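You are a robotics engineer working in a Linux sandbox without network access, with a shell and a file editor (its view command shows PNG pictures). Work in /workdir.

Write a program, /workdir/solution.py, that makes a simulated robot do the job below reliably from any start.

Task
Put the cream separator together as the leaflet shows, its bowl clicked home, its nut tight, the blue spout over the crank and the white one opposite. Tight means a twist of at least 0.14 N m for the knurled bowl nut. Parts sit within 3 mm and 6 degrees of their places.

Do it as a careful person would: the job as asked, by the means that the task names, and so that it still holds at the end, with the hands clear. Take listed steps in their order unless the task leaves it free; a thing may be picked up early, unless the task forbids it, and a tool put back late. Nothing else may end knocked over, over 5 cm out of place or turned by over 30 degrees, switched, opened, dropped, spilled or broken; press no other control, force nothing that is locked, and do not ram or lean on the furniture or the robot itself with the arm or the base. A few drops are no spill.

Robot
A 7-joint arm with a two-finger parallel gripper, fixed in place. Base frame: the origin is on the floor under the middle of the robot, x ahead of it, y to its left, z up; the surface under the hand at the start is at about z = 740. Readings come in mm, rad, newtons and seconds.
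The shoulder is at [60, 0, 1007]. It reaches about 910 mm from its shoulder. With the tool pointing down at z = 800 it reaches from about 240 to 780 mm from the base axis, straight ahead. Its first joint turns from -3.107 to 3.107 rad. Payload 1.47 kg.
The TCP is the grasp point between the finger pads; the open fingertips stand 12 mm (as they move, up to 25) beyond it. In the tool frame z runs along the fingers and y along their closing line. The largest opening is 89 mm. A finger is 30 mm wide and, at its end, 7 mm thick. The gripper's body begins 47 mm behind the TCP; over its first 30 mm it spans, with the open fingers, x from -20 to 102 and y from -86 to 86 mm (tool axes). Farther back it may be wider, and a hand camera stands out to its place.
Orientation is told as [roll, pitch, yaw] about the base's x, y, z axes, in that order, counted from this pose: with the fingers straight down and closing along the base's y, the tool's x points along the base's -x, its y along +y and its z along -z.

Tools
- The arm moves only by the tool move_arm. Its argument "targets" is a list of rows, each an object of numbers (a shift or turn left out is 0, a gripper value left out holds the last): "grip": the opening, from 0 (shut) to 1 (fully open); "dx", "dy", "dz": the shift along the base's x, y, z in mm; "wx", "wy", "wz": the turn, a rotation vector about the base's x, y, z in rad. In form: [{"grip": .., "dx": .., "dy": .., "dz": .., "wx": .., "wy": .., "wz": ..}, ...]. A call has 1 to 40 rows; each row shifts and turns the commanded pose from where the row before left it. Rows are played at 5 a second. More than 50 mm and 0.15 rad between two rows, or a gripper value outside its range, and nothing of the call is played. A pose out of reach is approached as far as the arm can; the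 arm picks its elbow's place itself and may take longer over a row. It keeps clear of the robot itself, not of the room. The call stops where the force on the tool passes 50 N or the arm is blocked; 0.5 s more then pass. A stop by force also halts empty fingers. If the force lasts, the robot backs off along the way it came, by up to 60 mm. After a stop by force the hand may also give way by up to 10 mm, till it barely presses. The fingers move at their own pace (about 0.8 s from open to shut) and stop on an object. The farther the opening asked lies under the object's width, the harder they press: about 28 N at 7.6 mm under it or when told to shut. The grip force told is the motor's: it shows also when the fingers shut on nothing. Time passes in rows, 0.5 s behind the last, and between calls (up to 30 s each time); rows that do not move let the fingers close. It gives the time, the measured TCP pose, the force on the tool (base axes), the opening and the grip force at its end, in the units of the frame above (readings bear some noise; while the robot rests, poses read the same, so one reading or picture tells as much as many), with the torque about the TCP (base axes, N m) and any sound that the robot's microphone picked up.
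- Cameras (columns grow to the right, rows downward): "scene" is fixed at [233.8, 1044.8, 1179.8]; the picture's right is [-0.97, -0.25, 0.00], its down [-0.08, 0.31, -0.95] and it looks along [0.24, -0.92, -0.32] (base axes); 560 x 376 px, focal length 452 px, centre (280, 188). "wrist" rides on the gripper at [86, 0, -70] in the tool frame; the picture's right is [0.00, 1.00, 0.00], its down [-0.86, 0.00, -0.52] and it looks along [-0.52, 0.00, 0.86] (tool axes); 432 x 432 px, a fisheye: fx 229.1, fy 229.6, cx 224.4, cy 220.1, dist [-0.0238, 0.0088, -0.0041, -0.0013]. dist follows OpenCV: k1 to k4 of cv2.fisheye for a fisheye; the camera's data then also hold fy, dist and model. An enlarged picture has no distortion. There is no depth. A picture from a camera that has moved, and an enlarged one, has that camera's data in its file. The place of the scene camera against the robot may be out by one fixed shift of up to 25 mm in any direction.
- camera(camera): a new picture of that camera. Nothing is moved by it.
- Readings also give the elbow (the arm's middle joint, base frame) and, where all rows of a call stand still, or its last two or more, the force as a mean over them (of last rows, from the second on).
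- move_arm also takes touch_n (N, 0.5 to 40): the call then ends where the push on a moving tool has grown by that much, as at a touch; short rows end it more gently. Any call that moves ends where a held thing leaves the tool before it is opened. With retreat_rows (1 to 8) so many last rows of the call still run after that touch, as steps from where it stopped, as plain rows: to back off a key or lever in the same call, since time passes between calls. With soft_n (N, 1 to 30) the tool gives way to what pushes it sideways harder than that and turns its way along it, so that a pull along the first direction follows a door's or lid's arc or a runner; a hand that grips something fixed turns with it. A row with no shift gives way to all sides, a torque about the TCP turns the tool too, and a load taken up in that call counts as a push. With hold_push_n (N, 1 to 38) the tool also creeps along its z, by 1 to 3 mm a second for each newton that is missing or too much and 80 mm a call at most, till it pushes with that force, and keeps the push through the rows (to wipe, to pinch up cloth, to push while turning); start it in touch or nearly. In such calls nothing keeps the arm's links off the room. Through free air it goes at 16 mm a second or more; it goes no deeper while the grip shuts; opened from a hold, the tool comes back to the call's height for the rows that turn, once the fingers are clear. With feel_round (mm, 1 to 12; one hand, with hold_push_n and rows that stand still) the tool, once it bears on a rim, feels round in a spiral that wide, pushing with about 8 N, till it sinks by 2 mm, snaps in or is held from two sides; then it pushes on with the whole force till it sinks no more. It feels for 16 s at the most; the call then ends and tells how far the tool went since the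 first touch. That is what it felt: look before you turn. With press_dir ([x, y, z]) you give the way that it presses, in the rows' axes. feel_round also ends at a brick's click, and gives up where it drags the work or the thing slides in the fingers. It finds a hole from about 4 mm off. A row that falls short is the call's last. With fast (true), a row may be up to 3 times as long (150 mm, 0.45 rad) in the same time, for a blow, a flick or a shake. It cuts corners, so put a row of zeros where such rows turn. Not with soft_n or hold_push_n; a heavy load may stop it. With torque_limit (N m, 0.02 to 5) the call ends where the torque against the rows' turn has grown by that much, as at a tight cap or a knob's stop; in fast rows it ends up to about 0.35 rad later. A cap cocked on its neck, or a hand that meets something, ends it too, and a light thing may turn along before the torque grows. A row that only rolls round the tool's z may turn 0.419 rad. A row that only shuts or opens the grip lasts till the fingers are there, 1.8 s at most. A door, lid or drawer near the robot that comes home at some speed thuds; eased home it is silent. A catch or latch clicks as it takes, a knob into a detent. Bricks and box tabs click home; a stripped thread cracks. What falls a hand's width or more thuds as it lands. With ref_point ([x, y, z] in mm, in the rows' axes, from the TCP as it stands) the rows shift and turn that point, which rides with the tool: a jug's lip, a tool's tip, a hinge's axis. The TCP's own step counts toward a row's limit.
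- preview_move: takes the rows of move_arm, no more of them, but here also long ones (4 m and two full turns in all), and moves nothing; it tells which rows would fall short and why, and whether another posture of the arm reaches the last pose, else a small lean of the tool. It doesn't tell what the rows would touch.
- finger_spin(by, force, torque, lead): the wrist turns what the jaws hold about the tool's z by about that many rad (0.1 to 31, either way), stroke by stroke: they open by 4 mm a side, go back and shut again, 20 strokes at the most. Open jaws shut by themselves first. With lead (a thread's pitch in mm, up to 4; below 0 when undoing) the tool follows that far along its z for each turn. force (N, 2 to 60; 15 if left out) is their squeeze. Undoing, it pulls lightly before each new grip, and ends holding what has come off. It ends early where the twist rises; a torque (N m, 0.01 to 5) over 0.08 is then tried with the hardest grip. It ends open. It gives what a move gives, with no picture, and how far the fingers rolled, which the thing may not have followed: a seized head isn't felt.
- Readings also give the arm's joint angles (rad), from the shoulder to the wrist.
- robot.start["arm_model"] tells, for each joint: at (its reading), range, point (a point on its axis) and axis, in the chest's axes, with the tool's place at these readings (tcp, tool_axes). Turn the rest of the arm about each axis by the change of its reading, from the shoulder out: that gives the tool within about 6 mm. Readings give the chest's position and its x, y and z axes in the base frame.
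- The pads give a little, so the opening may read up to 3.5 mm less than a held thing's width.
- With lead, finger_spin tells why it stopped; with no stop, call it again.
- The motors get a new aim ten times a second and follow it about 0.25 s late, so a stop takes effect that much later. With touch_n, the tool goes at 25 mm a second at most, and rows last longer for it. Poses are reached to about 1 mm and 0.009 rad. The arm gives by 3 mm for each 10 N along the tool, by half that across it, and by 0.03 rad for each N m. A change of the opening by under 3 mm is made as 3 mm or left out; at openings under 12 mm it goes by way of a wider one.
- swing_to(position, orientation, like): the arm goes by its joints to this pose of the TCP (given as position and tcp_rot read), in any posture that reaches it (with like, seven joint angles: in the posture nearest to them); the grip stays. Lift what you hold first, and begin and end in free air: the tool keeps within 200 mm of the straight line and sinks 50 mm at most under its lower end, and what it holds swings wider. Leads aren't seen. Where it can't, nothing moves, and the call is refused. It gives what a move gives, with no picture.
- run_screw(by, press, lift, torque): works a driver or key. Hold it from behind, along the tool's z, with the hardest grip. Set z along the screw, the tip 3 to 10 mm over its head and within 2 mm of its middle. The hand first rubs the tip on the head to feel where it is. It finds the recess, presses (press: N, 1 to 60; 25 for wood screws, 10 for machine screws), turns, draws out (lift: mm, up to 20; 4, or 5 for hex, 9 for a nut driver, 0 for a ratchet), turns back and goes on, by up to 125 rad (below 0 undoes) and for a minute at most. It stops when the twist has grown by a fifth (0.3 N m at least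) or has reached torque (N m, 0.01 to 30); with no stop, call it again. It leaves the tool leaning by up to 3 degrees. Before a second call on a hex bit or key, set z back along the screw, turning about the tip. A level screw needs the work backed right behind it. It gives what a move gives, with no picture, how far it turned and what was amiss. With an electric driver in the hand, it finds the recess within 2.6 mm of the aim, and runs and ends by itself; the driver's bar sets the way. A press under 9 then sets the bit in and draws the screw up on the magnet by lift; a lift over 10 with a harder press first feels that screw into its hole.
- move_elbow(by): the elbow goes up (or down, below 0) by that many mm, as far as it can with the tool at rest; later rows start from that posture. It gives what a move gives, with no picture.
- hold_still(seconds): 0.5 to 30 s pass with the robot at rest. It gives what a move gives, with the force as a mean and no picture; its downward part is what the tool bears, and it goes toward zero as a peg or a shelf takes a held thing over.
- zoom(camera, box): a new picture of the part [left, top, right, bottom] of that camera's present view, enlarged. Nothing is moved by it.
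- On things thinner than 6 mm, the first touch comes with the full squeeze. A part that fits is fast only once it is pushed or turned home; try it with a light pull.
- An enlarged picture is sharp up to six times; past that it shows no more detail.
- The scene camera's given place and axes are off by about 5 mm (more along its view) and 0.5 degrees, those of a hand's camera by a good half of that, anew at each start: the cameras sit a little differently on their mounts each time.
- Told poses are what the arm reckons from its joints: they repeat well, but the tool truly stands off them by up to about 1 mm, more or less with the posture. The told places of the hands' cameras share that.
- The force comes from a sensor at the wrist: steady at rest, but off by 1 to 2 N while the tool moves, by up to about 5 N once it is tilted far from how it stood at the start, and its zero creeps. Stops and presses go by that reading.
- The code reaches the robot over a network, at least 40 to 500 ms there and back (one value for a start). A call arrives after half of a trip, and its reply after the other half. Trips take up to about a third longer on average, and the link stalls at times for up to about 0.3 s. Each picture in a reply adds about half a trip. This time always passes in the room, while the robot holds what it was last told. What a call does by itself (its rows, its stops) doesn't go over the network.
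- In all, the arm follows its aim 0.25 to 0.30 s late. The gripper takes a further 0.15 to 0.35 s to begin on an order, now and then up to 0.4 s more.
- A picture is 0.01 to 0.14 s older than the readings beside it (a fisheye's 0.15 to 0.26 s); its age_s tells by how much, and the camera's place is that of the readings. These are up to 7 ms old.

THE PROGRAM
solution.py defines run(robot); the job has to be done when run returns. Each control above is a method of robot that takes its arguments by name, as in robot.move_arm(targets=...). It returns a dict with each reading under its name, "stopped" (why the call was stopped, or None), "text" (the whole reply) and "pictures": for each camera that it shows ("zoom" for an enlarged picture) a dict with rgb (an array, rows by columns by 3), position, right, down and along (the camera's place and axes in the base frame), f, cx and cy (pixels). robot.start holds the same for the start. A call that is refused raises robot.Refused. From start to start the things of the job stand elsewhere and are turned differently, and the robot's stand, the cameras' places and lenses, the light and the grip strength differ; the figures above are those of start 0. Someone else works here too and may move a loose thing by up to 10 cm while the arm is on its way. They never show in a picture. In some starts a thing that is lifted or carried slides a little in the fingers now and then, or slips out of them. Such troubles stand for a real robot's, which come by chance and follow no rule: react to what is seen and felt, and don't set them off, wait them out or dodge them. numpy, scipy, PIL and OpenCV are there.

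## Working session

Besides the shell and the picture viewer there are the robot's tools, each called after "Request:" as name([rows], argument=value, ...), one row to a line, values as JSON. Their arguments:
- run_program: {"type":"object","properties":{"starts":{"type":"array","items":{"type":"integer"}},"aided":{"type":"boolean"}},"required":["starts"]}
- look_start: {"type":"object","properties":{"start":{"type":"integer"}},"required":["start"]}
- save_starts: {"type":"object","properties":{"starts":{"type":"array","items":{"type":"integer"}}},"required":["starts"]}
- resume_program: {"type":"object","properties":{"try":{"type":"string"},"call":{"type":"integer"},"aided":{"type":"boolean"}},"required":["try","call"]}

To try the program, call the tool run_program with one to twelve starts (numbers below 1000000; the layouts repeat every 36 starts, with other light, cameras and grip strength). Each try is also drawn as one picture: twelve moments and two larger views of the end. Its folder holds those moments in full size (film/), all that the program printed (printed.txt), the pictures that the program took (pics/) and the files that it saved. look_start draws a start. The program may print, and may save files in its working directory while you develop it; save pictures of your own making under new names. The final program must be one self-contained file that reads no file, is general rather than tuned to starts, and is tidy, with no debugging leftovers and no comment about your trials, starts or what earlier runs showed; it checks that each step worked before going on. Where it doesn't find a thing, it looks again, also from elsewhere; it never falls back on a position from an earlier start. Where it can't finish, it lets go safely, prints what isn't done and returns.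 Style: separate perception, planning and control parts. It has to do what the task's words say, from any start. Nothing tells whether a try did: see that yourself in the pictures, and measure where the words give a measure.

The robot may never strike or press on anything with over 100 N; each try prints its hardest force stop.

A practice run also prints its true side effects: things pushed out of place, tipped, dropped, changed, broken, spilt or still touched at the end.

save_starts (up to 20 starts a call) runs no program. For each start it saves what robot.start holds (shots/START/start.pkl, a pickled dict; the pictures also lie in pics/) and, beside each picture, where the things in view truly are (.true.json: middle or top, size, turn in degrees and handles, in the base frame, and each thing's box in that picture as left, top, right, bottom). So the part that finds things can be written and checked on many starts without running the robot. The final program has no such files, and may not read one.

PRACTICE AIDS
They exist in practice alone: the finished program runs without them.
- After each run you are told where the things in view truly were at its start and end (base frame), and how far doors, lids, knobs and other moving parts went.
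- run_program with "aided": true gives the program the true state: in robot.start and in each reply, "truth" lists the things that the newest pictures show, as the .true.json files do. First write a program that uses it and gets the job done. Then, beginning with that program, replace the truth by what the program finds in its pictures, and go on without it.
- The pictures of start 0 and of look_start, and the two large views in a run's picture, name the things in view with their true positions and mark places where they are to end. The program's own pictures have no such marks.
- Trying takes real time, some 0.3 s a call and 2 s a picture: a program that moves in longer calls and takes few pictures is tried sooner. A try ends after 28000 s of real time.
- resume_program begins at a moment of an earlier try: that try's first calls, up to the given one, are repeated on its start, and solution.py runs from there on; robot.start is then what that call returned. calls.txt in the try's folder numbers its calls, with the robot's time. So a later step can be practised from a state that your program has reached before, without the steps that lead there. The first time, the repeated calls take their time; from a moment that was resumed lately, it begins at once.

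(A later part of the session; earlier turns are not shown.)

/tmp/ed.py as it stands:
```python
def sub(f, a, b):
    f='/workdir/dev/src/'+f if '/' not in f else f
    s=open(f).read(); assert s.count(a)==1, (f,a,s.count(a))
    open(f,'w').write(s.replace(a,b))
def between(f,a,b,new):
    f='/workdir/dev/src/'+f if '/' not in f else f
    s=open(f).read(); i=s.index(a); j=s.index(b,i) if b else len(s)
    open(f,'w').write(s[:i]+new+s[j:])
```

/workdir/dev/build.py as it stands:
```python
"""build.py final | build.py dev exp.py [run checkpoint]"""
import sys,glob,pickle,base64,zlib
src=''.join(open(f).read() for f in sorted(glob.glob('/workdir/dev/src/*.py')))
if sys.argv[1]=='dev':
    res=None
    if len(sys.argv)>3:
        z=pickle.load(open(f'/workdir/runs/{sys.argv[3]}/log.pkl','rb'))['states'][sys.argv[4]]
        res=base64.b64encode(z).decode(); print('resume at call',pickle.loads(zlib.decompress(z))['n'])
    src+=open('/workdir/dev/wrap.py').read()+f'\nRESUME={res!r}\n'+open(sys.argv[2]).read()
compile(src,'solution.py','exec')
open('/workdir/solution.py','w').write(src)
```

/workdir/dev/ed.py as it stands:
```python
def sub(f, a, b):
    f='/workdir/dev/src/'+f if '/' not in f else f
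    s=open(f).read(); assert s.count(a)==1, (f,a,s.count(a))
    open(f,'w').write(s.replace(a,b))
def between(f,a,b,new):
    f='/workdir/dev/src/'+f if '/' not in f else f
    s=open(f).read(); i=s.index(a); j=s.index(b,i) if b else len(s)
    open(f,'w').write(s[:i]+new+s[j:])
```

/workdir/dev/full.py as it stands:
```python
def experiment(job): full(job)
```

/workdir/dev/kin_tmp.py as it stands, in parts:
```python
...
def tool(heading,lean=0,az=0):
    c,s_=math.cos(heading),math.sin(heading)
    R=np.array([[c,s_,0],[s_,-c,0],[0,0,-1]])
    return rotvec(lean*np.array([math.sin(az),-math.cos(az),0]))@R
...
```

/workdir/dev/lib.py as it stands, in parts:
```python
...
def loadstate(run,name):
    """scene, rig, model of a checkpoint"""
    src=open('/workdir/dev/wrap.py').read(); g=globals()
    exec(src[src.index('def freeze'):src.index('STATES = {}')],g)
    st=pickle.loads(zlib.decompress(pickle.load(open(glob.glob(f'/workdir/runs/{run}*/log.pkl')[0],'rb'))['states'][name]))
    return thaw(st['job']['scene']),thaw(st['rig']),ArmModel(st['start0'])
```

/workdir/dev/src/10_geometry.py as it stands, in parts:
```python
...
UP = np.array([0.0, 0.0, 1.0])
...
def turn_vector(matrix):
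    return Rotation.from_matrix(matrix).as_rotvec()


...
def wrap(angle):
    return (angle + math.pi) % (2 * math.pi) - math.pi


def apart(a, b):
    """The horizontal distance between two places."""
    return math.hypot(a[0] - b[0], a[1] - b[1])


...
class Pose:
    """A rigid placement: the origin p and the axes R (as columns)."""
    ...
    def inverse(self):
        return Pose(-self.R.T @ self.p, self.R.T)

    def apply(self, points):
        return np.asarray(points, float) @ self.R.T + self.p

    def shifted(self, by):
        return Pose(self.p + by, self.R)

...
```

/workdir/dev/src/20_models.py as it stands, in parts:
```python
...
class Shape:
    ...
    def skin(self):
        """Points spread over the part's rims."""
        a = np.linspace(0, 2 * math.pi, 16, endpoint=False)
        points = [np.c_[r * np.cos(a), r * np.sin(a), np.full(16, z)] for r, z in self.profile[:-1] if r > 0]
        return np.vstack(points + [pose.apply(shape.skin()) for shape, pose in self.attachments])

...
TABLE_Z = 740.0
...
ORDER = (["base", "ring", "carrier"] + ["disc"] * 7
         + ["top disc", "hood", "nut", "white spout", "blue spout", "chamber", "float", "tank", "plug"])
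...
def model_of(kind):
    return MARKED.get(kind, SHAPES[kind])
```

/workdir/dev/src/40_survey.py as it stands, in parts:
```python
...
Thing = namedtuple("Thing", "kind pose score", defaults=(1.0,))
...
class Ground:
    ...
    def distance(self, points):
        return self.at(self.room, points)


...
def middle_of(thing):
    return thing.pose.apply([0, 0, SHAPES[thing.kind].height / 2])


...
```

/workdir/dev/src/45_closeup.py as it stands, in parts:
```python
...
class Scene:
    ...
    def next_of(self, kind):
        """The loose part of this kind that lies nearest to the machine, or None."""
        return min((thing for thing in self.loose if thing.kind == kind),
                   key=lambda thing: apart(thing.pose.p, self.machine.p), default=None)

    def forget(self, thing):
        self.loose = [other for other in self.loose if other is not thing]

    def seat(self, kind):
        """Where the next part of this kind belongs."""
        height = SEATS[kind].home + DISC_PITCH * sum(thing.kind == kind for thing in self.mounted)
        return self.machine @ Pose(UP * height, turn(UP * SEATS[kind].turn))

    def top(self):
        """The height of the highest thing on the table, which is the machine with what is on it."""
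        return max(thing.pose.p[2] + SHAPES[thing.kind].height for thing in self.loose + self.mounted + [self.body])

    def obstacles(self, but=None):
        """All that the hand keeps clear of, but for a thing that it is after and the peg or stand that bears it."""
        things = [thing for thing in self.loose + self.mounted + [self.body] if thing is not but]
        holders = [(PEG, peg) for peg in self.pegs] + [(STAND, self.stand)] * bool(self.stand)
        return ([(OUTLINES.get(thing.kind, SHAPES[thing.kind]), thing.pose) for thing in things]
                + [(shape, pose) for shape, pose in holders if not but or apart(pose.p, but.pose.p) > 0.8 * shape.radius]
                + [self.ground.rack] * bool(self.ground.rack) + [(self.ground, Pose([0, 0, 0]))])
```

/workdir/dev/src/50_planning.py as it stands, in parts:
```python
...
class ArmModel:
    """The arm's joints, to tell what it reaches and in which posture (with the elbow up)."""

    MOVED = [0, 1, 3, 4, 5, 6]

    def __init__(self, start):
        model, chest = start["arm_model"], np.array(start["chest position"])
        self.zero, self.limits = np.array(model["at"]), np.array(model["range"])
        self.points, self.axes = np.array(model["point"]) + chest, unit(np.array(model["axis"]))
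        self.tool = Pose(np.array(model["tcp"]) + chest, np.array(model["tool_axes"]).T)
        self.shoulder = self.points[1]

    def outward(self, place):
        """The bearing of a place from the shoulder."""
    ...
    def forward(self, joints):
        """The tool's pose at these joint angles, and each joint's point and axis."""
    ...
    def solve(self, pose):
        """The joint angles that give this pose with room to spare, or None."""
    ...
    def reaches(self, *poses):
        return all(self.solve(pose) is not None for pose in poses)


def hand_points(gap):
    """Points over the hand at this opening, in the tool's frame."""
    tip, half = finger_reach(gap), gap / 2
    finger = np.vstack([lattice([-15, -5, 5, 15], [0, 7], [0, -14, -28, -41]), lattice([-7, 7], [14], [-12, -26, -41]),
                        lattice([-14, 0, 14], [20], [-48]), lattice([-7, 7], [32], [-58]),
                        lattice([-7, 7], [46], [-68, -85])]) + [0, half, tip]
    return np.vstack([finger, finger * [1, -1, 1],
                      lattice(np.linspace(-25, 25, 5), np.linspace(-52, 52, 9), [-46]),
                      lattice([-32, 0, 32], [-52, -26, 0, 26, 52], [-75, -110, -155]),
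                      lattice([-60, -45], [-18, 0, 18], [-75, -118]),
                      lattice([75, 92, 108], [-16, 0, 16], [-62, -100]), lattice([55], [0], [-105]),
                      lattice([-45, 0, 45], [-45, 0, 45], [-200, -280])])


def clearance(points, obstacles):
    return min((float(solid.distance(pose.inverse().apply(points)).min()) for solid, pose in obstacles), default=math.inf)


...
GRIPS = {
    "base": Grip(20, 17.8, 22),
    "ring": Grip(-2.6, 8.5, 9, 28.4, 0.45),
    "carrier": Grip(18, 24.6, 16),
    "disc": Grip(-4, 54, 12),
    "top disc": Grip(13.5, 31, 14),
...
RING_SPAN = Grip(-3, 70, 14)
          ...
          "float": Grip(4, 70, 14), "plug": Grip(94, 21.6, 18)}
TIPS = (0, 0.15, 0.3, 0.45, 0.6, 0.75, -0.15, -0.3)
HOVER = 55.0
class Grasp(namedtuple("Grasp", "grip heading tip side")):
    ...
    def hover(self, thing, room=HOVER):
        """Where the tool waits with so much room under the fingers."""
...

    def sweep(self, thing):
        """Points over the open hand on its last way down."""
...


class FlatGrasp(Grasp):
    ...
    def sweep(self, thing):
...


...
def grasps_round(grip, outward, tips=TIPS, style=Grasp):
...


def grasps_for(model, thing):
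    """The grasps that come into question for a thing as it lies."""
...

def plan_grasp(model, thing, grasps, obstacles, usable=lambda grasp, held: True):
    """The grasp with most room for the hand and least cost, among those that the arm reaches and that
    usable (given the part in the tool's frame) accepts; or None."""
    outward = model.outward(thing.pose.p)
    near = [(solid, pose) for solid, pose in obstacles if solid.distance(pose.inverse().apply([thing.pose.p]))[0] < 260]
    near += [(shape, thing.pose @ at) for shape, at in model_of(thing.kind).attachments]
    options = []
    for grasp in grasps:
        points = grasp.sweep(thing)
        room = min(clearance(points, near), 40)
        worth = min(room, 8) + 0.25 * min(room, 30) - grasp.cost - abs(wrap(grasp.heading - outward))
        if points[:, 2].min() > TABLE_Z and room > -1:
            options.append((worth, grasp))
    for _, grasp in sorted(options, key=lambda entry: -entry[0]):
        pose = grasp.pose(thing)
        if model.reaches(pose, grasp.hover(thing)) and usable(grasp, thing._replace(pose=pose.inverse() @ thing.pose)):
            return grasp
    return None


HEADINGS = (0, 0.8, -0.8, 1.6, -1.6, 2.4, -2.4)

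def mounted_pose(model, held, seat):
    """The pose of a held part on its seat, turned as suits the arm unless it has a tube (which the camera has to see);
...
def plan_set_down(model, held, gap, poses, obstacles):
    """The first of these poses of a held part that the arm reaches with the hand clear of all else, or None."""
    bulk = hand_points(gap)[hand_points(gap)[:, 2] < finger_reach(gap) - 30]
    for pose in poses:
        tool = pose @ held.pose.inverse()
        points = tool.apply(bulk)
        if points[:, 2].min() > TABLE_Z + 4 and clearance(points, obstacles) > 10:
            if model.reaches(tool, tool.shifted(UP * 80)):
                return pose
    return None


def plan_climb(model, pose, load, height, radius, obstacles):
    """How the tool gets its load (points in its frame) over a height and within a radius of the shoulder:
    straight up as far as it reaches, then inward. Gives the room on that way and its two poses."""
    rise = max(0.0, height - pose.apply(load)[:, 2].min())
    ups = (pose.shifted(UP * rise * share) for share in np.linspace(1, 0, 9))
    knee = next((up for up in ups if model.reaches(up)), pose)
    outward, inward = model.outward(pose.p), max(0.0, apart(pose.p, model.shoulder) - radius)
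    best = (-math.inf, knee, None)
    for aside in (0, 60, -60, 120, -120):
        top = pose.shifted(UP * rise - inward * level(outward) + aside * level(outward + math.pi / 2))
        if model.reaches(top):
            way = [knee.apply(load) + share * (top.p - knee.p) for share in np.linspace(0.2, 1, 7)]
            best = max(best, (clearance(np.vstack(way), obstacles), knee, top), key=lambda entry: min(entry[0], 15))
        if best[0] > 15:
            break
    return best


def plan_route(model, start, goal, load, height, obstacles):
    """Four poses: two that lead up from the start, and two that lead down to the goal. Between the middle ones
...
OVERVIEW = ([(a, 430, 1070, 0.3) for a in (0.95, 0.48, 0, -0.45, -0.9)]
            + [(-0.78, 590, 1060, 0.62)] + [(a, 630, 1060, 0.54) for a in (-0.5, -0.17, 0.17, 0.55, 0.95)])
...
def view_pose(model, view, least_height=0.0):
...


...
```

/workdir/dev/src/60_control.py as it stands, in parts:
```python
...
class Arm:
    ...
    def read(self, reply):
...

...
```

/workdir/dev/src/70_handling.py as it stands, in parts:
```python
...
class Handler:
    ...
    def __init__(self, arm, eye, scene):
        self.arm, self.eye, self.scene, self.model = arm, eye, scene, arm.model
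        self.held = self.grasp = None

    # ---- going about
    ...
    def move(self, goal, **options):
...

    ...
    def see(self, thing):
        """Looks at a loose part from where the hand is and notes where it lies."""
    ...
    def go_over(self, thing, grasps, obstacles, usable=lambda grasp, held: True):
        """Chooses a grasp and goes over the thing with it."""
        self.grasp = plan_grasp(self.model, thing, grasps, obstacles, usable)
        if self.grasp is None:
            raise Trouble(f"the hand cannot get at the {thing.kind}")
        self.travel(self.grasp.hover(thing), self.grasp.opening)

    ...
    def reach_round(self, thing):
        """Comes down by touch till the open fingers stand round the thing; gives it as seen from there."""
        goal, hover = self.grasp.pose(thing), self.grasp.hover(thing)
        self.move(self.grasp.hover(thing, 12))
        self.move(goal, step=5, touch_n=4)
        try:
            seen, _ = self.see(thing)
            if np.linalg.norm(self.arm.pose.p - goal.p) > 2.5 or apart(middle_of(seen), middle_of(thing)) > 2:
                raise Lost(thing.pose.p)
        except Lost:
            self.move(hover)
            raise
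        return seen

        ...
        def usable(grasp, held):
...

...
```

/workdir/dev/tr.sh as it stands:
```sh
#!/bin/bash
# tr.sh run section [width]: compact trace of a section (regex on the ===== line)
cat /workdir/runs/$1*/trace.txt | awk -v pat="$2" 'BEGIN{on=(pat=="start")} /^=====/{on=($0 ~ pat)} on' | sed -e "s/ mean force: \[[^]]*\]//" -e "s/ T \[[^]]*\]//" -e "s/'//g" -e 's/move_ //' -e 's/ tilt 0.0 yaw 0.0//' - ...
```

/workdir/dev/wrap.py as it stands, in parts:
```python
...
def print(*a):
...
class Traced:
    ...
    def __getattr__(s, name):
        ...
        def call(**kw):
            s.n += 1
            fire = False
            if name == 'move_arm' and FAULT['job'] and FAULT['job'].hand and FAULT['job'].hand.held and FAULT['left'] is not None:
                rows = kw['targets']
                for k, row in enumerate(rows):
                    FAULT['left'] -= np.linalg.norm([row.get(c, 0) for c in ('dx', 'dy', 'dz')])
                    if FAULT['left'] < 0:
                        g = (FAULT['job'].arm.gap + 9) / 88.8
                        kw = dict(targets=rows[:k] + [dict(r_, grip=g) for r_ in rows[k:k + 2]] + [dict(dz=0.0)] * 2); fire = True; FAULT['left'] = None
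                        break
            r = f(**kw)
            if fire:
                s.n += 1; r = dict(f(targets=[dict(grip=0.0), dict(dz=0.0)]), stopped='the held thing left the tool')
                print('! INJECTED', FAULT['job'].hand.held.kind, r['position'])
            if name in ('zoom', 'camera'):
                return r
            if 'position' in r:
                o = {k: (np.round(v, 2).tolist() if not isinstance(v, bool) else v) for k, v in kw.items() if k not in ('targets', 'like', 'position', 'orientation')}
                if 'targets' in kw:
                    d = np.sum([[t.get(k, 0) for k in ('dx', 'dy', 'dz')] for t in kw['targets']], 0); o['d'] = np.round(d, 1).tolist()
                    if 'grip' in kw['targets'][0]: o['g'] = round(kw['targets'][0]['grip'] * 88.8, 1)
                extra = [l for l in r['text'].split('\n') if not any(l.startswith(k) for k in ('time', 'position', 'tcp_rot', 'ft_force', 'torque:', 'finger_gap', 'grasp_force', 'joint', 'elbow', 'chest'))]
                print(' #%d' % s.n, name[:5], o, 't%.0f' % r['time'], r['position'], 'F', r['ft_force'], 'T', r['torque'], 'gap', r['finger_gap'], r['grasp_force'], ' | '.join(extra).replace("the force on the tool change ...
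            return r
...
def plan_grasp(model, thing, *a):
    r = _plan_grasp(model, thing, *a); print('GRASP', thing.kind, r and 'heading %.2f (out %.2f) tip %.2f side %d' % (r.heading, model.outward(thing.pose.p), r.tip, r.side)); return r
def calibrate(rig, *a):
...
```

```bash
cd /workdir; dev/tr.sh 052_start2 '12 nut' 200 | tail -22; dev/tr.sh 052_start9 '13 white' 200 | tail -28; dev/tr.sh 052_start10 '17 tank' 200 | head -22
```

```text
p113 HELD nut d [ 0.24  0.01 -0.11] w [0.21 0.07 0.06] share 0.58 world [581.14   0.35 953.17] tilt 0.2 yaw -72.2
 #415 {d: [-0.8, -0.4, -0.2]} t670 [579.1, -0.6, 983.7] F [-1.6, 1.2, -0.2] gap 30.7 28.3 
p114 HELD nut d [ 0.13 -0.01 -0.09] w [0.05 0.14 0.02] share 0.57 world [580.5   -0.23 952.77] tilt 0.3 yaw -72.2
 #417 {touch_n: 3, d: [0.0, 0.0, -13.4]} t673 [579.0, -0.4, 972.4] F [-1.8, 1.0, 0.3] gap 30.7 27.8 TOUCH
 #418 {d: [0.0, 0.0, 0.0], g: 41.2} t675 [579.0, -0.4, 972.4] F [-1.7, 0.9, 0.4] gap 41.2 0.1
 #419 {d: [-0.2, -0.5, 61.0]} t676 [578.7, -0.5, 1033.5] F [-1.7, 1.0, 0.3] gap 41.2 0.0 
p115 ! OFF nut [ 0.34 -0.4  -2.01] tilt 0.3 yaw -0.0 share 0.58
 #421 swing {} t679 [580.6, -0.2, 1031.2] F [-0.6, 0.2, 0.2] gap 41.2 0.0 
 #422 {d: [0.0, 0.0, 0.0], g: 88.8} t681 [580.6, -0.2, 1031.3] F [-0.5, 0.1, 0.3] gap 88.7 0.0
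p116  #424 swing {} t685 [580.7, 0.2, 1031.4] F [-0.6, 0.3, 0.2] gap 88.7 0.1 
p117 ON nut [-0.03  0.01 -0.92] tilt 0.4 yaw 0.0 share 0.69
 #426 swing {} t688 [580.3, 0.0, 1035.0] F [-0.6, 0.0, 0.2] gap 88.7 0.0 
 #427 {d: [0.0, 0.0, 0.0], g: 45.4} t690 [580.4, 0.0, 1035.4] F [-0.4, 0.2, 0.2] gap 45.2 0.1
 #428 {d: [0.0, 0.0, -43.0]} t692 [580.8, 0.1, 992.6] F [-0.5, 0.4, 0.5] gap 44.7 0.1 
 #429 {touch_n: 4, d: [0.0, 0.0, -23.0]} t694 [580.7, 0.2, 969.1] F [-0.4, 0.4, 0.3] gap 44.7 0.1 
 #430 finge {by: 25, force: 15, torque: 0.25, lead: 1.25} t760 [580.7, -0.4, 965.2] F [-0.5, 0.1, 0.0] gap 47.3 0.0 | fingers rolled: 18.5 | strokes: 7
 #431 finge {by: 25, force: 15, torque: 0.25, lead: 1.25} t824 [580.3, 0.0, 963.6] F [-0.7, 0.1, 0.1] gap 47.3 0.2 | fingers rolled: 15.708 | strokes: 6
 #432 finge {by: 25, force: 15, torque: 0.25, lead: 1.25} t860 [579.8, 0.1, 963.2] F [-0.6, 0.0, 0.1] gap 47.3 0.0 | fingers rolled: 3.438 | strokes: 4 | stopped: the twist at the wrist rose to the to
 #433 {d: [0.0, 0.0, 60.0]} t862 [579.8, 0.2, 1022.8] F [-0.8, 0.0, -0.3] gap 47.3 0.1 
p118 ON nut [ 0.3   0.64 -0.09] tilt 1.3 yaw 0.0 share 0.60
 #435 hold_ {seconds: 0.5} t864 [580.2, 0.1, 1023.6] F [-0.6, 0.0, 0.2] gap 47.3 0.0
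== checkpoint 12 call 435
 #427 {d: [0.3, -0.4, -43.0]} t956 [458.8, -188.0, 824.6] F [-0.4, 0.1, -0.1] gap 13.3 0.1 
 #428 {touch_n: 4, d: [0.0, 0.0, -20.9]} t958 [459.2, -188.0, 803.3] F [0.2, -0.3, 0.7] gap 13.3 0.1 
p115 SEE white spout [ 427.39 -143.16  741.18] tilt 0.5 yaw 103.0 moved [0.11 0.23 1.18] share 0.81
 #430 {d: [0.0, 0.0, 0.0], g: 0.0} t962 [459.1, -188.0, 803.2] F [0.2, 0.1, -0.1] gap 5.9 26.5
 #431 {touch_n: 15, d: [0.0, 0.0, 25.0]} t964 [459.3, -188.4, 828.5] F [0.0, -0.1, -1.8] gap 5.9 27.4 
 #432 {d: [0.0, 0.0, 35.0]} t965 [458.8, -187.7, 863.0] F [0.0, -0.1, -1.5] gap 5.9 27.2 
p116 HELD white spout d [-0.28  2.22 -0.25] w [-0.52  0.   -0.  ] share 0.80 world [ 428.85 -144.63  800.82] tilt 0.6 yaw 103.1
 #434 {d: [0.0, 0.0, 183.3]} t969 [458.5, -187.7, 1046.2] F [-0.2, 0.2, -2.0] gap 5.9 27.3 
 #435 swing {} t971 [550.0, 51.3, 1045.6] F [0.3, 0.0, -1.5] gap 5.9 27.4 
 #436 {d: [0.0, 0.0, -20.0]} t972 [549.5, 50.4, 1025.7] F [0.0, 0.2, -1.7] gap 5.9 27.4 
p117 HELD white spout d [0.01 0.51 0.71] w [-0.67  0.03 -0.02] share 0.77 world [529.99  99.12 963.43] tilt 0.6 yaw 89.9
 #438 {touch_n: 3, d: [0.0, 0.0, -80.3]} t978 [550.2, 50.7, 945.8] F [0.1, 0.2, -2.0] gap 5.9 27.4 
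p118 HELD white spout d [0.01 0.12 0.08] w [-0.14 -0.01 -0.  ] share 0.74 world [530.66  99.28 883.74] tilt 0.7 yaw 89.9
 #440 {d: [-0.4, 0.2, -1.4]} t980 [549.7, 50.5, 944.7] F [0.0, 0.4, -1.6] gap 5.9 27.2 
p119 HELD white spout d [-0.04  0.12 -0.08] w [-0.1  -0.09  0.  ] share 0.72 world [530.38  99.69 882.89] tilt 0.1 yaw 90.0
 #442 {d: [-0.2, 0.4, 0.0]} t983 [549.5, 51.5, 944.3] F [-0.1, 0.4, -1.7] gap 5.9 27.3 
p120 HELD white spout d [0.   0.07 0.03] w [-0.07 -0.01 -0.  ] share 0.72 world [529.98 100.44 882.68] tilt 0.2 yaw 90.0
 #444 {touch_n: 3, d: [0.0, 0.0, -17.0]} t986 [549.4, 50.4, 931.4] F [0.0, 0.5, 0.0] gap 5.9 28.1 TOUCH
 #445 {d: [0.0, 0.0, 0.0], g: 10.9} t988 [548.7, 51.7, 931.2] F [-0.4, 0.1, -0.1] gap 10.7 0.0
 #446 {d: [0.6, -1.1, 58.9]} t990 [549.6, 50.7, 989.3] F [-0.4, -0.1, -0.1] gap 10.7 0.0 
p121 ! OFF white spout [ 1.21  1.3  -0.07] tilt 0.1 yaw 3.0 share 0.84
 #448 {d: [0.0, 0.0, 7.1]} t993 [550.3, 51.0, 997.1] F [-0.4, 0.4, -0.3] gap 10.7 0.0 
 #449 swing {} t995 [529.5, 100.7, 1024.0] F [-0.2, 0.6, -0.6] gap 10.7 0.1 
 #450 {d: [0.0, 0.0, 0.0], g: 88.8} t997 [529.6, 100.4, 1023.8] F [-0.2, 0.5, -0.6] gap 88.8 0.0
p122  #452 swing {} t1001 [529.5, 100.5, 1023.8] F [-0.4, 0.1, -0.5] gap 88.8 0.0 
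p123 ON white spout [1.35 1.83 0.38] tilt 0.2 yaw 0.5 share 0.88
 #454 hold_ {seconds: 0.5} t1005 [529.5, 100.5, 1023.8] F [-0.3, 0.1, -0.5] gap 88.8 0.0
== checkpoint 13 call 454
===== 17 tank
GRASP tank heading -0.89 (out -0.64) tip 0.60 side -1
 #611 swing {} t1237 [518.8, -417.9, 1045.8] F [1.3, -1.0, -0.9] gap 24.5 0.1 
 #612 {d: [0.0, 0.0, 0.0], g: 17.0} t1240 [517.4, -418.3, 1046.0] F [1.0, -1.2, -1.4] gap 16.3 0.2
 #613 {d: [166.1, -151.8, -118.0]} t1243 [684.6, -570.5, 929.3] F [1.5, -1.1, -1.2] gap 16.3 0.1 
 #614 {d: [0.0, 0.0, -16.9]} t1244 [684.5, -570.2, 910.7] F [1.0, -0.8, -1.3] gap 16.3 0.0 
p170 SEE tank [ 760.7  -526.15  740.  ] moved [-0.3  -0.15  0.  ] share 0.84
 #616 {d: [4.4, 3.6, -42.6]} t1247 [687.6, -566.7, 868.3] F [1.2, -1.1, -1.7] gap 16.3 0.0 
 #617 {touch_n: 4, d: [4.6, 3.7, -41.6]} t1250 [692.7, -563.0, 826.2] F [0.9, -1.0, -1.2] gap 16.3 0.1 
p171 SEE tank [ 760.76 -526.28  740.  ] moved [ 0.06 -0.13  0.  ] share 0.83
 #619 {d: [0.0, 0.0, 0.0], g: 0.0} t1253 [692.5, -562.6, 825.6] F [1.3, -1.0, -1.3] gap 6.7 27.9
 #620 {touch_n: 15, d: [0.0, 0.0, 25.0]} t1254 [692.3, -563.1, 851.6] F [1.0, -1.6, -4.1] gap 6.7 27.6 
 #621 {d: [0.0, 0.0, 35.0]} t1256 [691.2, -562.2, 881.3] F [1.6, -0.9, -5.3] gap 6.7 28.2 
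p172 ! SLID tank d [-6.78 -1.8  -6.59] w [ 2.16  0.15 -0.11] share 0.93 world [ 756.31 -518.25  802.91] tilt 1.9 yaw 1.4
 #623 {d: [0.0, 0.0, 26.5]} t1260 [692.3, -562.9, 914.0] F [0.9, -1.0, -3.5] gap 6.7 27.8 
 #624 {d: [-169.5, 150.8, 185.8]} t1262 [523.1, -411.8, 1098.4] F [1.2, -1.5, -3.9] gap 6.7 28.3 
 #625 swing {} t1265 [621.9, -125.6, 1099.5] F [2.5, -0.7, -1.8] gap 6.7 28.0 
 #626 {d: [0.0, 0.0, -20.0]} t1267 [622.1, -123.5, 1080.7] F [2.3, -1.2, -2.2] gap 6.7 28.2 
 #627 {touch_n: 3, d: [0.0, 0.0, -8.2]} t1268 [622.1, -124.0, 1071.6] F [2.3, -1.0, -1.9] gap 6.7 27.9 
p173 HELD tank d [-0.16 -0.11  0.14] w [ 0.04 -0.07  0.03] share 0.94 world [631.38 -49.79 985.87] tilt 0.2 yaw 49.5
 #629 {d: [-0.7, -0.0, -0.0]} t1270 [620.9, -124.6, 1072.4] F [2.2, -0.8, -1.5] gap 6.7 27.8 
p174 HELD tank d [ 0.01 -0.03  0.05] w [-0.   -0.02  0.  ] share 0.95 world [630.17 -49.08 986.46] tilt 0.3 yaw 49.5
```

```bash
cd /workdir; python3 - <<'E'
exec(open('/workdir/dev/ed.py').read())
f='50_planning.py'
sub(f,'''    MOVED = [0, 1, 3, 4, 5, 6]
''','''    MOVED = [0, 1, 3, 4, 5, 6]
    LINK_RADIUS = 42.0
''')
sub(f,'''        return all(self.solve(pose) is not None for pose in poses)
''','''        return all(self.solve(pose) is not None for pose in poses)

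    def room(self, obstacles, *poses):
        """How far the wrist and the forearm stay from the things on the table at these poses of the tool."""
        spine = []
        for joints in map(self.solve, poses):
            if joints is None:
                return -math.inf
            _, points, axes = self.forward(joints)
            spine += [points[5] - np.outer(np.arange(0, 350, 25), axes[4]), points[5] + np.outer([-50, -25, 25, 50], axes[5])]
        things = [(solid, pose) for solid, pose in obstacles if not isinstance(solid, Ground)]
        return clearance(np.vstack(spine), things) - self.LINK_RADIUS
''')
between(f,'def plan_grasp(','HEADINGS =','''def is_like(a, b):
    """Whether two poses of the tool are much the same."""
    return np.linalg.norm(a.p - b.p) < 15 and np.linalg.norm(turn_vector(a.R @ b.R.T)) < 0.6


def plan_grasp(model, thing, grasps, obstacles, tried=(), usable=lambda grasp, held: True):
    """The grasp with most room for the hand and least cost, among those that leave the arm room and that usable
    (given the part in the tool's frame) accepts; or None. One like a pose that was tried before counts for less."""
    outward = model.outward(thing.pose.p)
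    near = [(solid, pose) for solid, pose in obstacles if solid.distance(pose.inverse().apply([thing.pose.p]))[0] < 260]
    near += [(shape, thing.pose @ at) for shape, at in model_of(thing.kind).attachments]
    options = []
    for grasp in grasps:
        points, pose = grasp.sweep(thing), grasp.pose(thing)
        room = min(clearance(points, near), 40)
        worth = min(room, 8) + 0.25 * min(room, 30) - grasp.cost - abs(wrap(grasp.heading - outward))
        if points[:, 2].min() > TABLE_Z and room > -1:
            options.append((worth - 20 * sum(is_like(pose, other) for other in tried), grasp))
    for least in (18, 6):
        for _, grasp in sorted(options, key=lambda entry: -entry[0]):
            pose = grasp.pose(thing)
            held = thing._replace(pose=pose.inverse() @ thing.pose)
            if model.room(obstacles, pose, grasp.hover(thing)) > least and usable(grasp, held):
                return grasp
    return None


''')
sub(f,'''            if model.reaches(tool, tool.shifted(UP * 80)):
                return pose
    return None


def plan_climb''','''            if model.room(obstacles, tool, tool.shifted(UP * 80)) > 18:
                return pose
    return None


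def plan_climb''')
sub(f,'''            way = [knee.apply(load) + share * (top.p - knee.p) for share in np.linspace(0.2, 1, 7)]
            best = max(best, (clearance(np.vstack(way), obstacles), knee, top), key=lambda entry: min(entry[0], 15))
''','''            way = [knee.shifted(share * (top.p - knee.p)) for share in np.linspace(0.2, 1, 7)]
            room = min(clearance(np.vstack([at.apply(load) for at in way]), obstacles), model.room(obstacles, *way[:5]))
            best = max(best, (room, knee, top), key=lambda entry: min(entry[0], 15))
''')
f='70_handling.py'
sub(f,'''        self.held = self.grasp = None
''','''        self.held, self.grasp, self.tried = None, None, []
''')
sub(f,'plan_grasp(self.model, thing, grasps, obstacles, usable)','plan_grasp(self.model, thing, grasps, obstacles, self.tried, usable)')
sub(f,'''        self.move(self.grasp.hover(thing, 12))
        self.move(goal, step=5, touch_n=4)
        try:
            seen, _ = self.see(thing)
            if np.linalg.norm(self.arm.pose.p - goal.p) > 2.5 or apart(middle_of(seen), middle_of(thing)) > 2:
''','''        self.tried.append(goal)
        if self.move(self.grasp.hover(thing, 12)):
            self.move(goal, step=5, touch_n=4)
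        try:
            seen, _ = self.see(thing)
            short = np.linalg.norm(self.arm.pose.p - goal.p) > (5 if self.grasp.grip is GRIPS["ring"] else 2.5)
            if short or apart(middle_of(seen), middle_of(thing)) > 2:
''')
E
grep -n "def plan_climb" -A22 dev/src/50_planning.py
cat > dev/t_plan2.py <<'E'
exec(open('/workdir/dev/lib.py').read())
import sys
def plan_all(scene,model,kinds=None,quiet=False):
    aim=view_pose(model,OVERVIEW[2]); o=[]
    for kind in ORDER[len(scene.mounted):]:
        th=scene.next_of(kind); seat=scene.seat(kind)
        if th is None: o.append(kind+' MISSING'); scene.mounted.append(Thing(kind,seat)); continue
        if kinds is None or kind in kinds:
            obs=scene.obstacles(but=th); out=model.outward(th.pose.p); t0=time.time()
            if kind=='ring': g=plan_grasp(model,th,grasps_round(RING_SPAN,out,[0]),obs)
            else: g=plan_grasp(model,th,grasps_for(model,th),obs,(),lambda g,held:mounted_pose(model,held,seat))
            if g is None: o.append('%s NO GRASP %s'%(kind,np.round(th.pose.p[:2])))
            else:
                pose=g.pose(th); room=clearance(g.sweep(th),obs); ar=model.room(obs,pose)
                r1=plan_route(model,aim,g.hover(th),hand_points(g.opening),scene.top()+35,scene.obstacles())
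                scene.forget(th); held=th._replace(pose=pose.inverse()@th.pose); tgt=mounted_pose(model,held,seat) or seat
                load=np.vstack([hand_points(g.grip.width),held.pose.apply(model_of(kind).skin())])
                goal=Pose([*tgt.p[:2],scene.top()+15],tgt.R)@held.pose.inverse()
                lift=model.reaches(pose.shifted(UP*60))
                r2=plan_route(model,pose.shifted(UP*60),goal,load,scene.top()+35,scene.obstacles())
                def rr(a,r,b,load):
                    if not r: return -99
                    ps=[a,r[0],r[1]],[r[2],r[3],b]; W=[p.shifted(s*(q.p-p.p)) for pp in ps for p,q in zip(pp,pp[1:]) for s in np.linspace(0,1,8)]
                    return model.room(obs,*W)
                a1,a2=rr(aim,r1,g.hover(th),None),rr(pose.shifted(UP*60),r2,goal,None)
                at=tgt@held.pose.inverse(); room2=clearance(at.apply(hand_points(g.grip.width+0.7*g.grip.spare)),scene.obstacles())
                if g.tip or room<6 or not r1 or not r2 or not lift or room2<0 or min(ar,a1,a2)<25: o.append('%s r%.0f h%.1f tip%.2f hand %.0f/%.0f arm %.0f/%.0f/%.0f %.0fs%s'%(kind,apart(th.pose.p,model.shoulder),wrap(g.heading-out),g.tip,room,room2,ar,a1,a2,time.time()-t0,'' if r1 and r2 and lift else ' ROUTE %s %s %s'%(bool(r1),bool(r2),lift)))
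                aim=goal
        scene.forget(th); scene.mounted.append(Thing(kind,seat))
    return o
if __name__=='__main__':
  for run in sys.argv[1:]:
    scene,rig,model=loadstate(run,'ready')
    print(run,'; '.join(plan_all(scene,model)),flush=True)
E
(python3 dev/t_plan2.py 052_start0 041_start1 052_start2 052_start3 040_start4 041_start5 > /tmp/o1 2>&1 & python3 dev/t_plan2.py 040_start6 041_start7 041_start8 052_start9 052_start10 052_start11 > /tmp/o2 2>&1; wait); cat /tmp/o1 /tmp/o2
```

```text
285:def plan_climb(model, pose, load, height, radius, obstacles):
286-    """How the tool gets its load (points in its frame) over a height and within a radius of the shoulder:
287-    straight up as far as it reaches, then inward. Gives the room on that way and its two poses."""
288-    rise = max(0.0, height - pose.apply(load)[:, 2].min())
289-    ups = (pose.shifted(UP * rise * share) for share in np.linspace(1, 0, 9))
290-    knee = next((up for up in ups if model.reaches(up)), pose)
291-    outward, inward = model.outward(pose.p), max(0.0, apart(pose.p, model.shoulder) - radius)
292-    best = (-math.inf, knee, None)
293-    for aside in (0, 60, -60, 120, -120):
294-        top = pose.shifted(UP * rise - inward * level(outward) + aside * level(outward + math.pi / 2))
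295-        if model.reaches(top):
296-            way = [knee.shifted(share * (top.p - knee.p)) for share in np.linspace(0.2, 1, 7)]
297-            room = min(clearance(np.vstack([at.apply(load) for at in way]), obstacles), model.room(obstacles, *way[:5]))
298-            best = max(best, (room, knee, top), key=lambda entry: min(entry[0], 15))
299-        if best[0] > 15:
300-            break
301-    return best
302-
303-
304-def plan_route(model, start, goal, load, height, obstacles):
305-    """Four poses: two that lead up from the start, and two that lead down to the goal. Between the middle ones
306-    the arm swings with its load over the given height."""
307-    best = (-math.inf, None)
052_start0 carrier r775 h0.2 tip0.30 hand 43/9 arm 157/221/204 2s; nut r791 h0.0 tip0.30 hand 95/6 arm 121/176/171 1s; plug r529 h0.8 tip-0.15 hand 31/45 arm 33/102/87 3s
041_start1 float r740 h0.0 tip0.15 hand 91/11 arm 132/161/158 2s; plug r538 h0.0 tip-0.15 hand 30/25 arm 22/95/80 3s
052_start2 carrier r438 h0.0 tip0.45 hand 24/9 arm 204/245/242 2s; disc r716 h0.5 tip0.15 hand 10/4 arm 144/207/197 2s; disc r762 h0.0 tip0.30 hand 9/4 arm 167/220/212 2s; nut r756 h0.5 tip0.30 hand 31/6 arm 162/226/221 1s; float r657 h1.2 tip-0.15 hand 29/11 arm 21/80/75 3s; plug r611 h0.0 tip-0.15 hand 36/45 arm 20/94/79 3s
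052_start3 carrier r772 h-0.5 tip0.30 hand 28/9 arm 173/245/231 2s; nut r737 h0.0 tip0.15 hand 30/6 arm 108/173/167 2s; float r736 h2.2 tip-0.15 hand 15/11 arm 24/77/72 3s; plug r630 h0.8 tip-0.30 hand 45/47 arm 69/127/114 4s
040_start4 carrier r747 h0.0 tip0.15 hand 64/9 arm 137/212/192 2s; nut r760 h0.0 tip0.30 hand 70/6 arm 162/228/222 1s; float r717 h0.0 tip0.15 hand 33/11 arm 56/92/88 2s; tank r865 h-0.5 tip0.45 hand 80/54 arm 176/222/-inf 1s ROUTE True True False; plug r581 h0.2 tip-0.15 hand 31/45 arm 22/96/80 3s
041_start5 disc r750 h0.2 tip0.30 hand 9/4 arm 128/189/179 2s; disc r733 h0.0 tip0.15 hand 10/4 arm 181/244/240 2s; disc r794 h0.0 tip0.45 hand 7/4 arm 142/200/191 2s; float r846 h0.0 tip0.60 hand 50/11 arm 42/78/75 2s
040_start6 carrier r445 h0.2 tip0.60 hand 9/9 arm 140/197/187 2s; nut r747 h0.0 tip0.15 hand 48/6 arm 149/204/199 1s; float r661 h1.2 tip-0.15 hand 25/11 arm 18/77/72 2s; plug r564 h0.5 tip-0.15 hand 21/45 arm 25/98/83 3s
041_start7 carrier r726 h-0.5 tip0.15 hand 33/9 arm 129/208/187 2s; disc r758 h0.0 tip0.30 hand 9/4 arm 161/215/206 2s; tank r804 h-1.0 tip0.00 hand 95/54 arm 239/257/-inf 1s ROUTE True True False; plug r590 h0.0 tip-0.15 hand 42/45 arm 26/97/82 3s
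041_start8 float r727 h0.0 tip0.15 hand 88/11 arm 100/132/130 2s; plug r548 h0.0 tip-0.30 hand 25/47 arm 28/100/85 3s
052_start9 carrier r795 h0.0 tip0.45 hand 34/9 arm 95/169/149 3s; disc r764 h0.0 tip0.30 hand 9/4 arm 149/206/197 2s; disc r719 h0.0 tip0.15 hand 10/4 arm 188/244/240 2s; nut r755 h-2.2 tip-0.30 hand 41/6 arm 182/242/236 1s; float r759 h0.0 tip0.30 hand 72/11 arm 84/112/109 2s; plug r558 h0.2 tip-0.15 hand 18/45 arm 21/95/80 3s
052_start10 carrier r472 h0.5 tip0.60 hand 25/9 arm 163/235/216 2s; disc r727 h0.5 tip0.15 hand 10/4 arm 153/213/204 2s; disc r763 h0.0 tip0.30 hand 9/4 arm 167/232/224 2s; float r771 h0.0 tip0.30 hand 33/11 arm 33/65/62 2s; tank r876 h-0.2 tip0.60 hand 72/54 arm 190/233/213 2s; plug r650 h0.0 tip0.15 hand 43/45 arm 20/81/67 4s
052_start11 carrier r778 h0.0 tip0.30 hand 35/9 arm 126/199/179 2s; disc r733 h0.0 tip0.15 hand 10/4 arm 193/247/242 1s; nut r763 h0.0 tip0.30 hand 67/6 arm 168/233/227 1s; float r714 h-1.5 tip0.30 hand 31/11 arm 25/81/77 3s; plug r622 h0.5 tip-0.30 hand 37/47 arm 56/119/105 4s
```

```bash
cd /workdir; python3 - <<'E'
exec(open('/workdir/dev/ed.py').read())
f='50_planning.py'
between(f,'    def room(self','def hand_points','''    def room(self, obstacles, *poses):
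        """How far the wrist and the forearm stay from the things on the table at these poses of the tool."""
        spine = [self.shoulder]
        for joints in map(self.solve, poses):
            if joints is not None:
                _, points, axes = self.forward(joints)
                spine += [points[5] - np.outer(np.arange(0, 350, 25), axes[4]),
                          points[5] + np.outer([-50, -25, 25, 50], axes[5])]
        things = [(solid, pose) for solid, pose in obstacles if not isinstance(solid, Ground)]
        return clearance(np.vstack(spine), things) - self.LINK_RADIUS


''')
sub(f,'''            pose = grasp.pose(thing)
            held = thing._replace(pose=pose.inverse() @ thing.pose)
            if model.room(obstacles, pose, grasp.hover(thing)) > least and usable(grasp, held):
''','''            poses = grasp.pose(thing), grasp.hover(thing)
            held = thing._replace(pose=poses[0].inverse() @ thing.pose)
            if model.reaches(*poses) and model.room(obstacles, *poses) > least and usable(grasp, held):
''')
sub(f,'''            if model.room(obstacles, tool, tool.shifted(UP * 80)) > 18:''','''            if model.reaches(tool, tool.shifted(UP * 80)) and model.room(obstacles, tool) > 18:''')
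E
cat > /tmp/b.py <<'E'
__name__='x'
exec(open('/workdir/dev/t_plan2.py').read())
import copy
for run in sys.argv[1:]:
    scene,rig,model=loadstate(run,'15'); th=scene.next_of('float'); seat=scene.seat('float')
    print(run,'machine',scene.machine.p[:2].round())
    for dy in range(200,-201,-40):
        row=''
        for dx in range(80,260,20):
            p=scene.machine.p+[dx,dy,0]; t=Thing('float',Pose(p))
            obs=scene.obstacles(but=th)
            if clearance(np.array([p+UP*5]),obs)<40: row+='    . '; continue
            g=plan_grasp(model,t,grasps_for(model,t),obs,(),lambda g,held:mounted_pose(model,held,seat))
            row+='  NONE' if g is None else ' %5.2f'%g.tip
        print('%5d'%dy,row,flush=True)
E
(python3 /tmp/b.py 052_start3 > /tmp/o1 2>&1 & python3 /tmp/b.py 040_start6 052_start9 > /tmp/o2 2>&1; wait); cat /tmp/o1 /tmp/o2
```

```text
052_start3 machine [ 630. -100.]
  200     .     .     .   0.15  0.15  0.30  0.30  0.45  0.45
  160     .     .     .   0.00  0.15 -0.30  0.30    .     . 
  120     .     .     .   0.00  0.30 -0.30    .     .     . 
   80     .  -0.15 -0.15  0.15  0.30 -0.30    .     .     . 
   40     .  -0.30 -0.15 -0.15  0.30  0.45    .     .     . 
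    0     .   0.30  0.30  0.30  0.45  0.60    .     .     . 
  -40     .   0.45 -0.30 -0.30  0.75  NONE    .     .     . 
  -80     .  -0.15  0.30  0.30  0.60  NONE    .     .     . 
 -120  -0.15 -0.15  0.15 -0.30  0.60  0.75    .     .     . 
 -160   0.00  0.15 -0.15 -0.30 -0.30  0.75    .     .     . 
 -200   0.00  0.15  0.30 -0.30  0.60  0.75    .     .     . 
040_start6 machine [580. -50.]
  200     .     .   0.00  0.00  0.00  0.00  0.15  0.30  0.30
  160     .     .   0.00  0.00  0.00  0.00  0.15  0.15  0.30
  120     .     .  -0.15  0.00  0.00  0.00  0.15  0.15  0.30
   80     .     .  -0.15 -0.15  0.00  0.00  0.15 -0.30 -0.30
   40     .  -0.30 -0.30 -0.15  0.30  0.15    .     .     . 
    0     .  -0.30 -0.30 -0.15  0.60  0.75    .     .     . 
  -40     .  -0.30 -0.15  0.15  0.00 -0.30    .     .     . 
  -80     .  -0.15 -0.15 -0.15  0.00 -0.30    .     .     . 
 -120  -0.15 -0.15 -0.15  0.00  0.00 -0.30    .     .     . 
 -160   0.00  0.00  0.00  0.00  0.00 -0.30    .     .     . 
 -200   0.00  0.00  0.00  0.00 -0.30 -0.30    .     .     . 
052_start9 machine [530. 100.]
  200     .     .     .   0.00  0.00  0.00  0.15  0.30  0.30
  160     .     .   0.00  0.00  0.00  0.00  0.15  0.15  0.30
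  120     .     .  -0.15  0.00  0.00  0.00  0.15  0.30 -0.30
   80     .  -0.15 -0.15 -0.15  0.00 -0.30 -0.30    .     . 
   40     .  -0.30 -0.30 -0.15  0.00  0.00  0.75    .     . 
    0     .  -0.30 -0.15 -0.15  0.15  0.00  0.60    .     . 
  -40     .  -0.30 -0.30 -0.15  0.15  0.00  0.60    .     . 
  -80     .  -0.15 -0.15 -0.15  0.00  0.00 -0.30    .     . 
 -120  -0.15 -0.15 -0.15  0.00  0.00  0.00 -0.30    .     . 
 -160   0.00  0.00  0.00  0.00  0.00 -0.30 -0.30    .     . 
 -200   0.00  0.00  0.00  0.00  0.00  0.00 -0.30    .     . 
```

```bash
cd /workdir; python3 - <<'E'
exec(open('/workdir/dev/ed.py').read())
sub('50_planning.py','TIPS = (0, 0.15, 0.3, 0.45, 0.6, 0.75, -0.15, -0.3)','TIPS = (0, 0.15, 0.3, 0.45, 0.6, 0.75, -0.15, -0.3, -0.45)')
sub('/workdir/dev/wrap.py',"'heading %.2f (out %.2f) tip %.2f side %d' % (r.heading,","'%s heading %.2f (out %.2f) tip %.2f side %d' % (type(r).__name__, r.heading,")
sub('/workdir/dev/wrap.py',"                print(' #%d' % s.n, name[:5], o,","                if 'leant' in r['text']: print('! LEANT call', s.n)\n                print(' #%d' % s.n, name[:5], o,")
E
python3 dev/build.py dev dev/full.py 052_start3 15
```

```text
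resume at call 513
```

Request:
resume_program(try="052_start3", call=513)

```text
start 3: the program ran to its end; ended at 1233 s after 98 calls; force stops 0; side effects: none; picture: runs/053_start3/film.png
truly, at the start (base frame, mm): bowl ring middle [497.0, 127.0, 753.0], turned -79.0 degrees; disc carrier middle [766.0, 314.0, 762.0], turned 119.0 degrees; separator disc middle [603.0, 345.0, 771.0], turned -90.0 degrees; separator disc middle [603.0, 275.0, 771.0], turned -90.0 degrees; separator disc middle [603.0, 205.0, 771.0], turned -90.0 degrees; separator disc middle [603.0, 135.0, 771.0], turned -90.0 degrees; separator disc middle [687.0, 345.0, 771.0], turned -90.0 degrees; separator disc middle [687.0, 275.0, 771.0], turned -90.0 degrees; separator disc middle [687.0, 205.0, 771.0], turned -90.0 degrees; top disc middle [687.0, 135.0, 777.0], turned -90.0 degrees; bowl hood middle [457.0, 337.0, 768.0], turned 180.0 degrees; skim milk spout middle [494.0, -168.0, 764.0], turned -79.0 degrees; cream spout middle [459.0, -516.0, 756.0], turned -96.0 degrees; float chamber middle [750.0, -261.0, 763.0], turned 3.0 degrees; milk float middle [797.0, -10.0, 750.0], turned -3.0 degrees; milk tank middle [650.0, -490.0, 784.0], turned -163.0 degrees
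truly, at the end (base frame, mm): skim milk spout middle [631.0, -66.0, 892.0], turned -91.0 degrees; cream spout middle [631.0, -135.0, 922.0], turned -89.0 degrees; float chamber middle [630.0, -100.0, 955.0], turned 57.0 degrees; milk tank middle [629.0, -100.0, 1015.0], turned -136.0 degrees; tap plug middle [630.0, -100.0, 1035.0], turned 3.0 degrees
! LOST plug [679.24  63.78 755.15] ['set_on', 'pick_up', 'reach_round'] call 578
! done
```

```bash
cd /workdir; dev/tr.sh 053_start3 '18 plug' 200 | head -52; python3 dev/build.py dev dev/full.py 052_start0 0
```

```text
===== 18 plug
GRASP plug Grasp heading 0.33 (out 0.08) tip 0.30 side 0
 #564 swing {} t1146 [675.6, 75.5, 1122.4] F [-0.1, -0.2, 0.5] gap 14.1 0.0 
 #565 {d: [0.0, 0.0, 0.0], g: 39.6} t1147 [675.6, 75.3, 1122.5] F [0.1, -0.4, 0.5] gap 40.0 0.1
 #566 {d: [21.6, 2.6, 0.0]} t1149 [696.5, 78.5, 1122.8] F [0.1, -0.3, -0.2] gap 40.0 0.1 
 #567 {d: [0.0, 0.0, -186.0]} t1151 [696.6, 77.8, 935.9] F [0.3, -0.2, 0.4] gap 40.0 0.1 
p12 SEE plug [677.92  58.81 756.39] tilt 8.0 yaw -0.6 moved [4.91 9.55 3.95] share 0.83
GRASP plug Grasp heading 0.10 (out 0.10) tip 0.30 side 0
 #569 {d: [0.0, 0.0, 185.9]} t1158 [697.2, 78.1, 1123.4] F [0.4, -0.3, 0.5] gap 40.0 0.1 
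 #570 {d: [-21.6, -2.6, 0.0]} t1160 [675.2, 75.7, 1121.1] F [0.3, -0.3, 0.4] gap 40.0 0.1 
 #571 swing {} t1162 [675.9, 69.7, 1122.0] F [0.3, -0.1, 0.5] gap 40.0 0.1 
 #572 {d: [22.4, 2.5, 0.0]} t1163 [698.8, 72.2, 1122.0] F [0.2, -0.3, 0.3] gap 40.0 0.1 
 #573 {d: [0.0, 0.0, -179.5]} t1165 [699.0, 73.0, 943.8] F [0.1, -0.2, 0.5] gap 40.0 0.1 
p13 SEE plug [679.24  63.78 755.15] tilt 5.6 yaw -0.6 moved [ 1.32  4.98 -1.24] share 0.86
 #575 {d: [-6.8, -6.8, -43.1]} t1167 [691.7, 66.0, 900.5] F [-0.2, -0.5, 0.6] gap 40.0 0.1 
 #576 {touch_n: 4, d: [-3.1, -0.5, -32.3]} t1169 [688.7, 64.6, 867.0] F [0.1, -0.3, 0.6] gap 40.0 0.1 
p14 SEE plug [691.3   65.26 750.81] tilt 3.0 yaw -0.5 moved [12.07  1.47 -4.34] share 0.95
 #578 {d: [7.3, 1.1, 75.1]} t1172 [696.1, 66.5, 943.2] F [0.2, -0.2, 0.7] gap 40.0 0.0 
! LOST plug [679.24  63.78 755.15] [set_on, pick_up, reach_round] call 578
 #579 {d: [0.0, 0.0, 167.3]} t1174 [695.8, 66.5, 1109.1] F [0.3, -0.7, 0.1] gap 40.0 0.0 
 #580 {d: [-19.1, -2.0, 0.0]} t1175 [677.2, 64.6, 1109.7] F [0.1, -0.4, 0.6] gap 40.0 0.0 
 #581 swing {} t1177 [582.0, 0.8, 1134.3] F [0.0, -0.6, 0.9] gap 40.0 0.1 
 #582 {d: [0.0, 0.0, 0.0], g: 88.8} t1179 [582.3, 1.2, 1134.0] F [0.2, -0.4, 0.7] gap 89.0 0.0
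p15  #584 swing {} t1181 [571.2, 106.6, 1134.2] F [-0.7, -0.3, 0.9] gap 89.0 0.0 
p16 SURVEY {} -> 
GRASP plug Grasp heading 0.60 (out 0.10) tip -0.30 side 0
 #586 swing {} t1188 [597.3, 56.6, 1111.0] F [0.7, 0.1, -0.4] gap 89.0 0.0 
 #587 {d: [0.0, 0.0, 0.0], g: 39.6} t1190 [597.2, 56.5, 1111.0] F [0.8, -0.1, -0.3] gap 40.0 0.2
 #588 {d: [85.8, 9.1, -151.1]} t1192 [682.9, 65.8, 961.0] F [0.5, -0.1, 0.0] gap 40.0 0.0 
 #589 {d: [0.0, 0.0, -21.6]} t1193 [682.8, 66.1, 938.4] F [0.6, 0.2, -0.5] gap 40.0 0.1 
p17 SEE plug [689.29  66.41 751.21] tilt 1.7 yaw -0.5 moved [-2.01  1.16  0.4 ] share 0.98
 #591 {d: [4.1, -0.7, -42.4]} t1195 [686.9, 65.3, 896.5] F [0.6, 0.1, -0.1] gap 40.0 0.1 
 #592 {touch_n: 4, d: [0.8, 0.5, -32.5]} t1197 [687.6, 65.8, 863.9] F [0.8, 0.1, -0.5] gap 40.0 0.0 
p18 SEE plug [687.72  65.41 751.91] tilt 0.5 yaw -0.5 moved [-1.57 -1.    0.7 ] share 0.94
 #594 {d: [0.0, 0.0, 0.0], g: 0.0} t1200 [687.5, 65.8, 863.9] F [0.7, 0.0, -0.1] gap 22.1 27.8
 #595 {touch_n: 15, d: [0.0, 0.0, 25.0]} t1202 [687.9, 65.7, 889.1] F [0.7, 0.1, -1.2] gap 22.1 28.1 
 #596 {d: [0.0, 0.0, 35.0]} t1204 [687.9, 65.5, 922.6] F [0.7, 0.0, -1.0] gap 22.1 27.8 
p19 HELD plug d [-1.43  0.3   0.05] w [-0.32 -0.74  0.09] share 0.94 world [687.27  64.48 810.77] tilt 0.5 yaw -0.5
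 #598 {d: [-170.2, -17.8, 282.5]} t1209 [518.1, 47.8, 1206.6] F [0.8, -0.3, -1.0] gap 22.1 27.6 
 #599 swing {} t1212 [514.0, -79.0, 1205.4] F [0.1, 0.0, -0.2] gap 22.1 27.7 
 #600 {d: [116.1, -20.3, 0.0]} t1213 [629.8, -99.2, 1205.9] F [-0.1, -0.1, -0.8] gap 22.1 27.8 
 #601 {d: [0.0, 0.0, -20.0]} t1214 [629.7, -99.4, 1186.7] F [0.0, 0.0, -0.2] gap 22.1 28.2 
p20 HELD plug d [ 0.06 -0.09  0.07] w [ 0.01 -0.01 -0.  ] share 0.92 world [ 630.13  -99.76 1073.68] tilt 0.1 yaw 92.3
 #603 {touch_n: 3, d: [0.0, 0.0, -64.2]} t1219 [630.5, -99.5, 1122.6] F [0.2, -0.4, -0.3] gap 22.1 27.5 
p21 HELD plug d [ 0.27  0.01 -0.05] w [ 0.05  0.13 -0.01] share 0.90 world [ 630.05  -99.96 1010.56] tilt 0.2 yaw 92.3
 #605 {touch_n: 3, d: [0.0, 0.0, -17.3]} t1221 [630.0, -100.0, 1104.8] F [0.4, -0.3, -0.3] gap 22.1 28.1 
 #606 {touch_n: 3, d: [0.0, 0.0, -12.0]} t1224 [630.1, -99.9, 1094.9] F [0.3, 0.0, 0.9] gap 22.1 28.0 TOUCH
 #607 {d: [0.0, 0.0, 0.0], g: 34.2} t1225 [630.1, -99.9, 1094.9] F [0.0, -0.2, 0.5] gap 33.6 0.0
 #608 {d: [0.2, -0.0, 70.5]} t1227 [630.2, -99.7, 1165.8] F [0.3, -0.2, 0.4] gap 33.6 0.1 
p22 ON plug [-0.2  -0.9  -0.16] tilt 0.5 yaw 0.0 share 0.85
 #610 hold_ {seconds: 0.5} t1229 [629.9, -100.0, 1165.1] F [0.2, -0.1, 0.2] gap 33.6 0.1
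== checkpoint 18 call 610
resume at call 68
```

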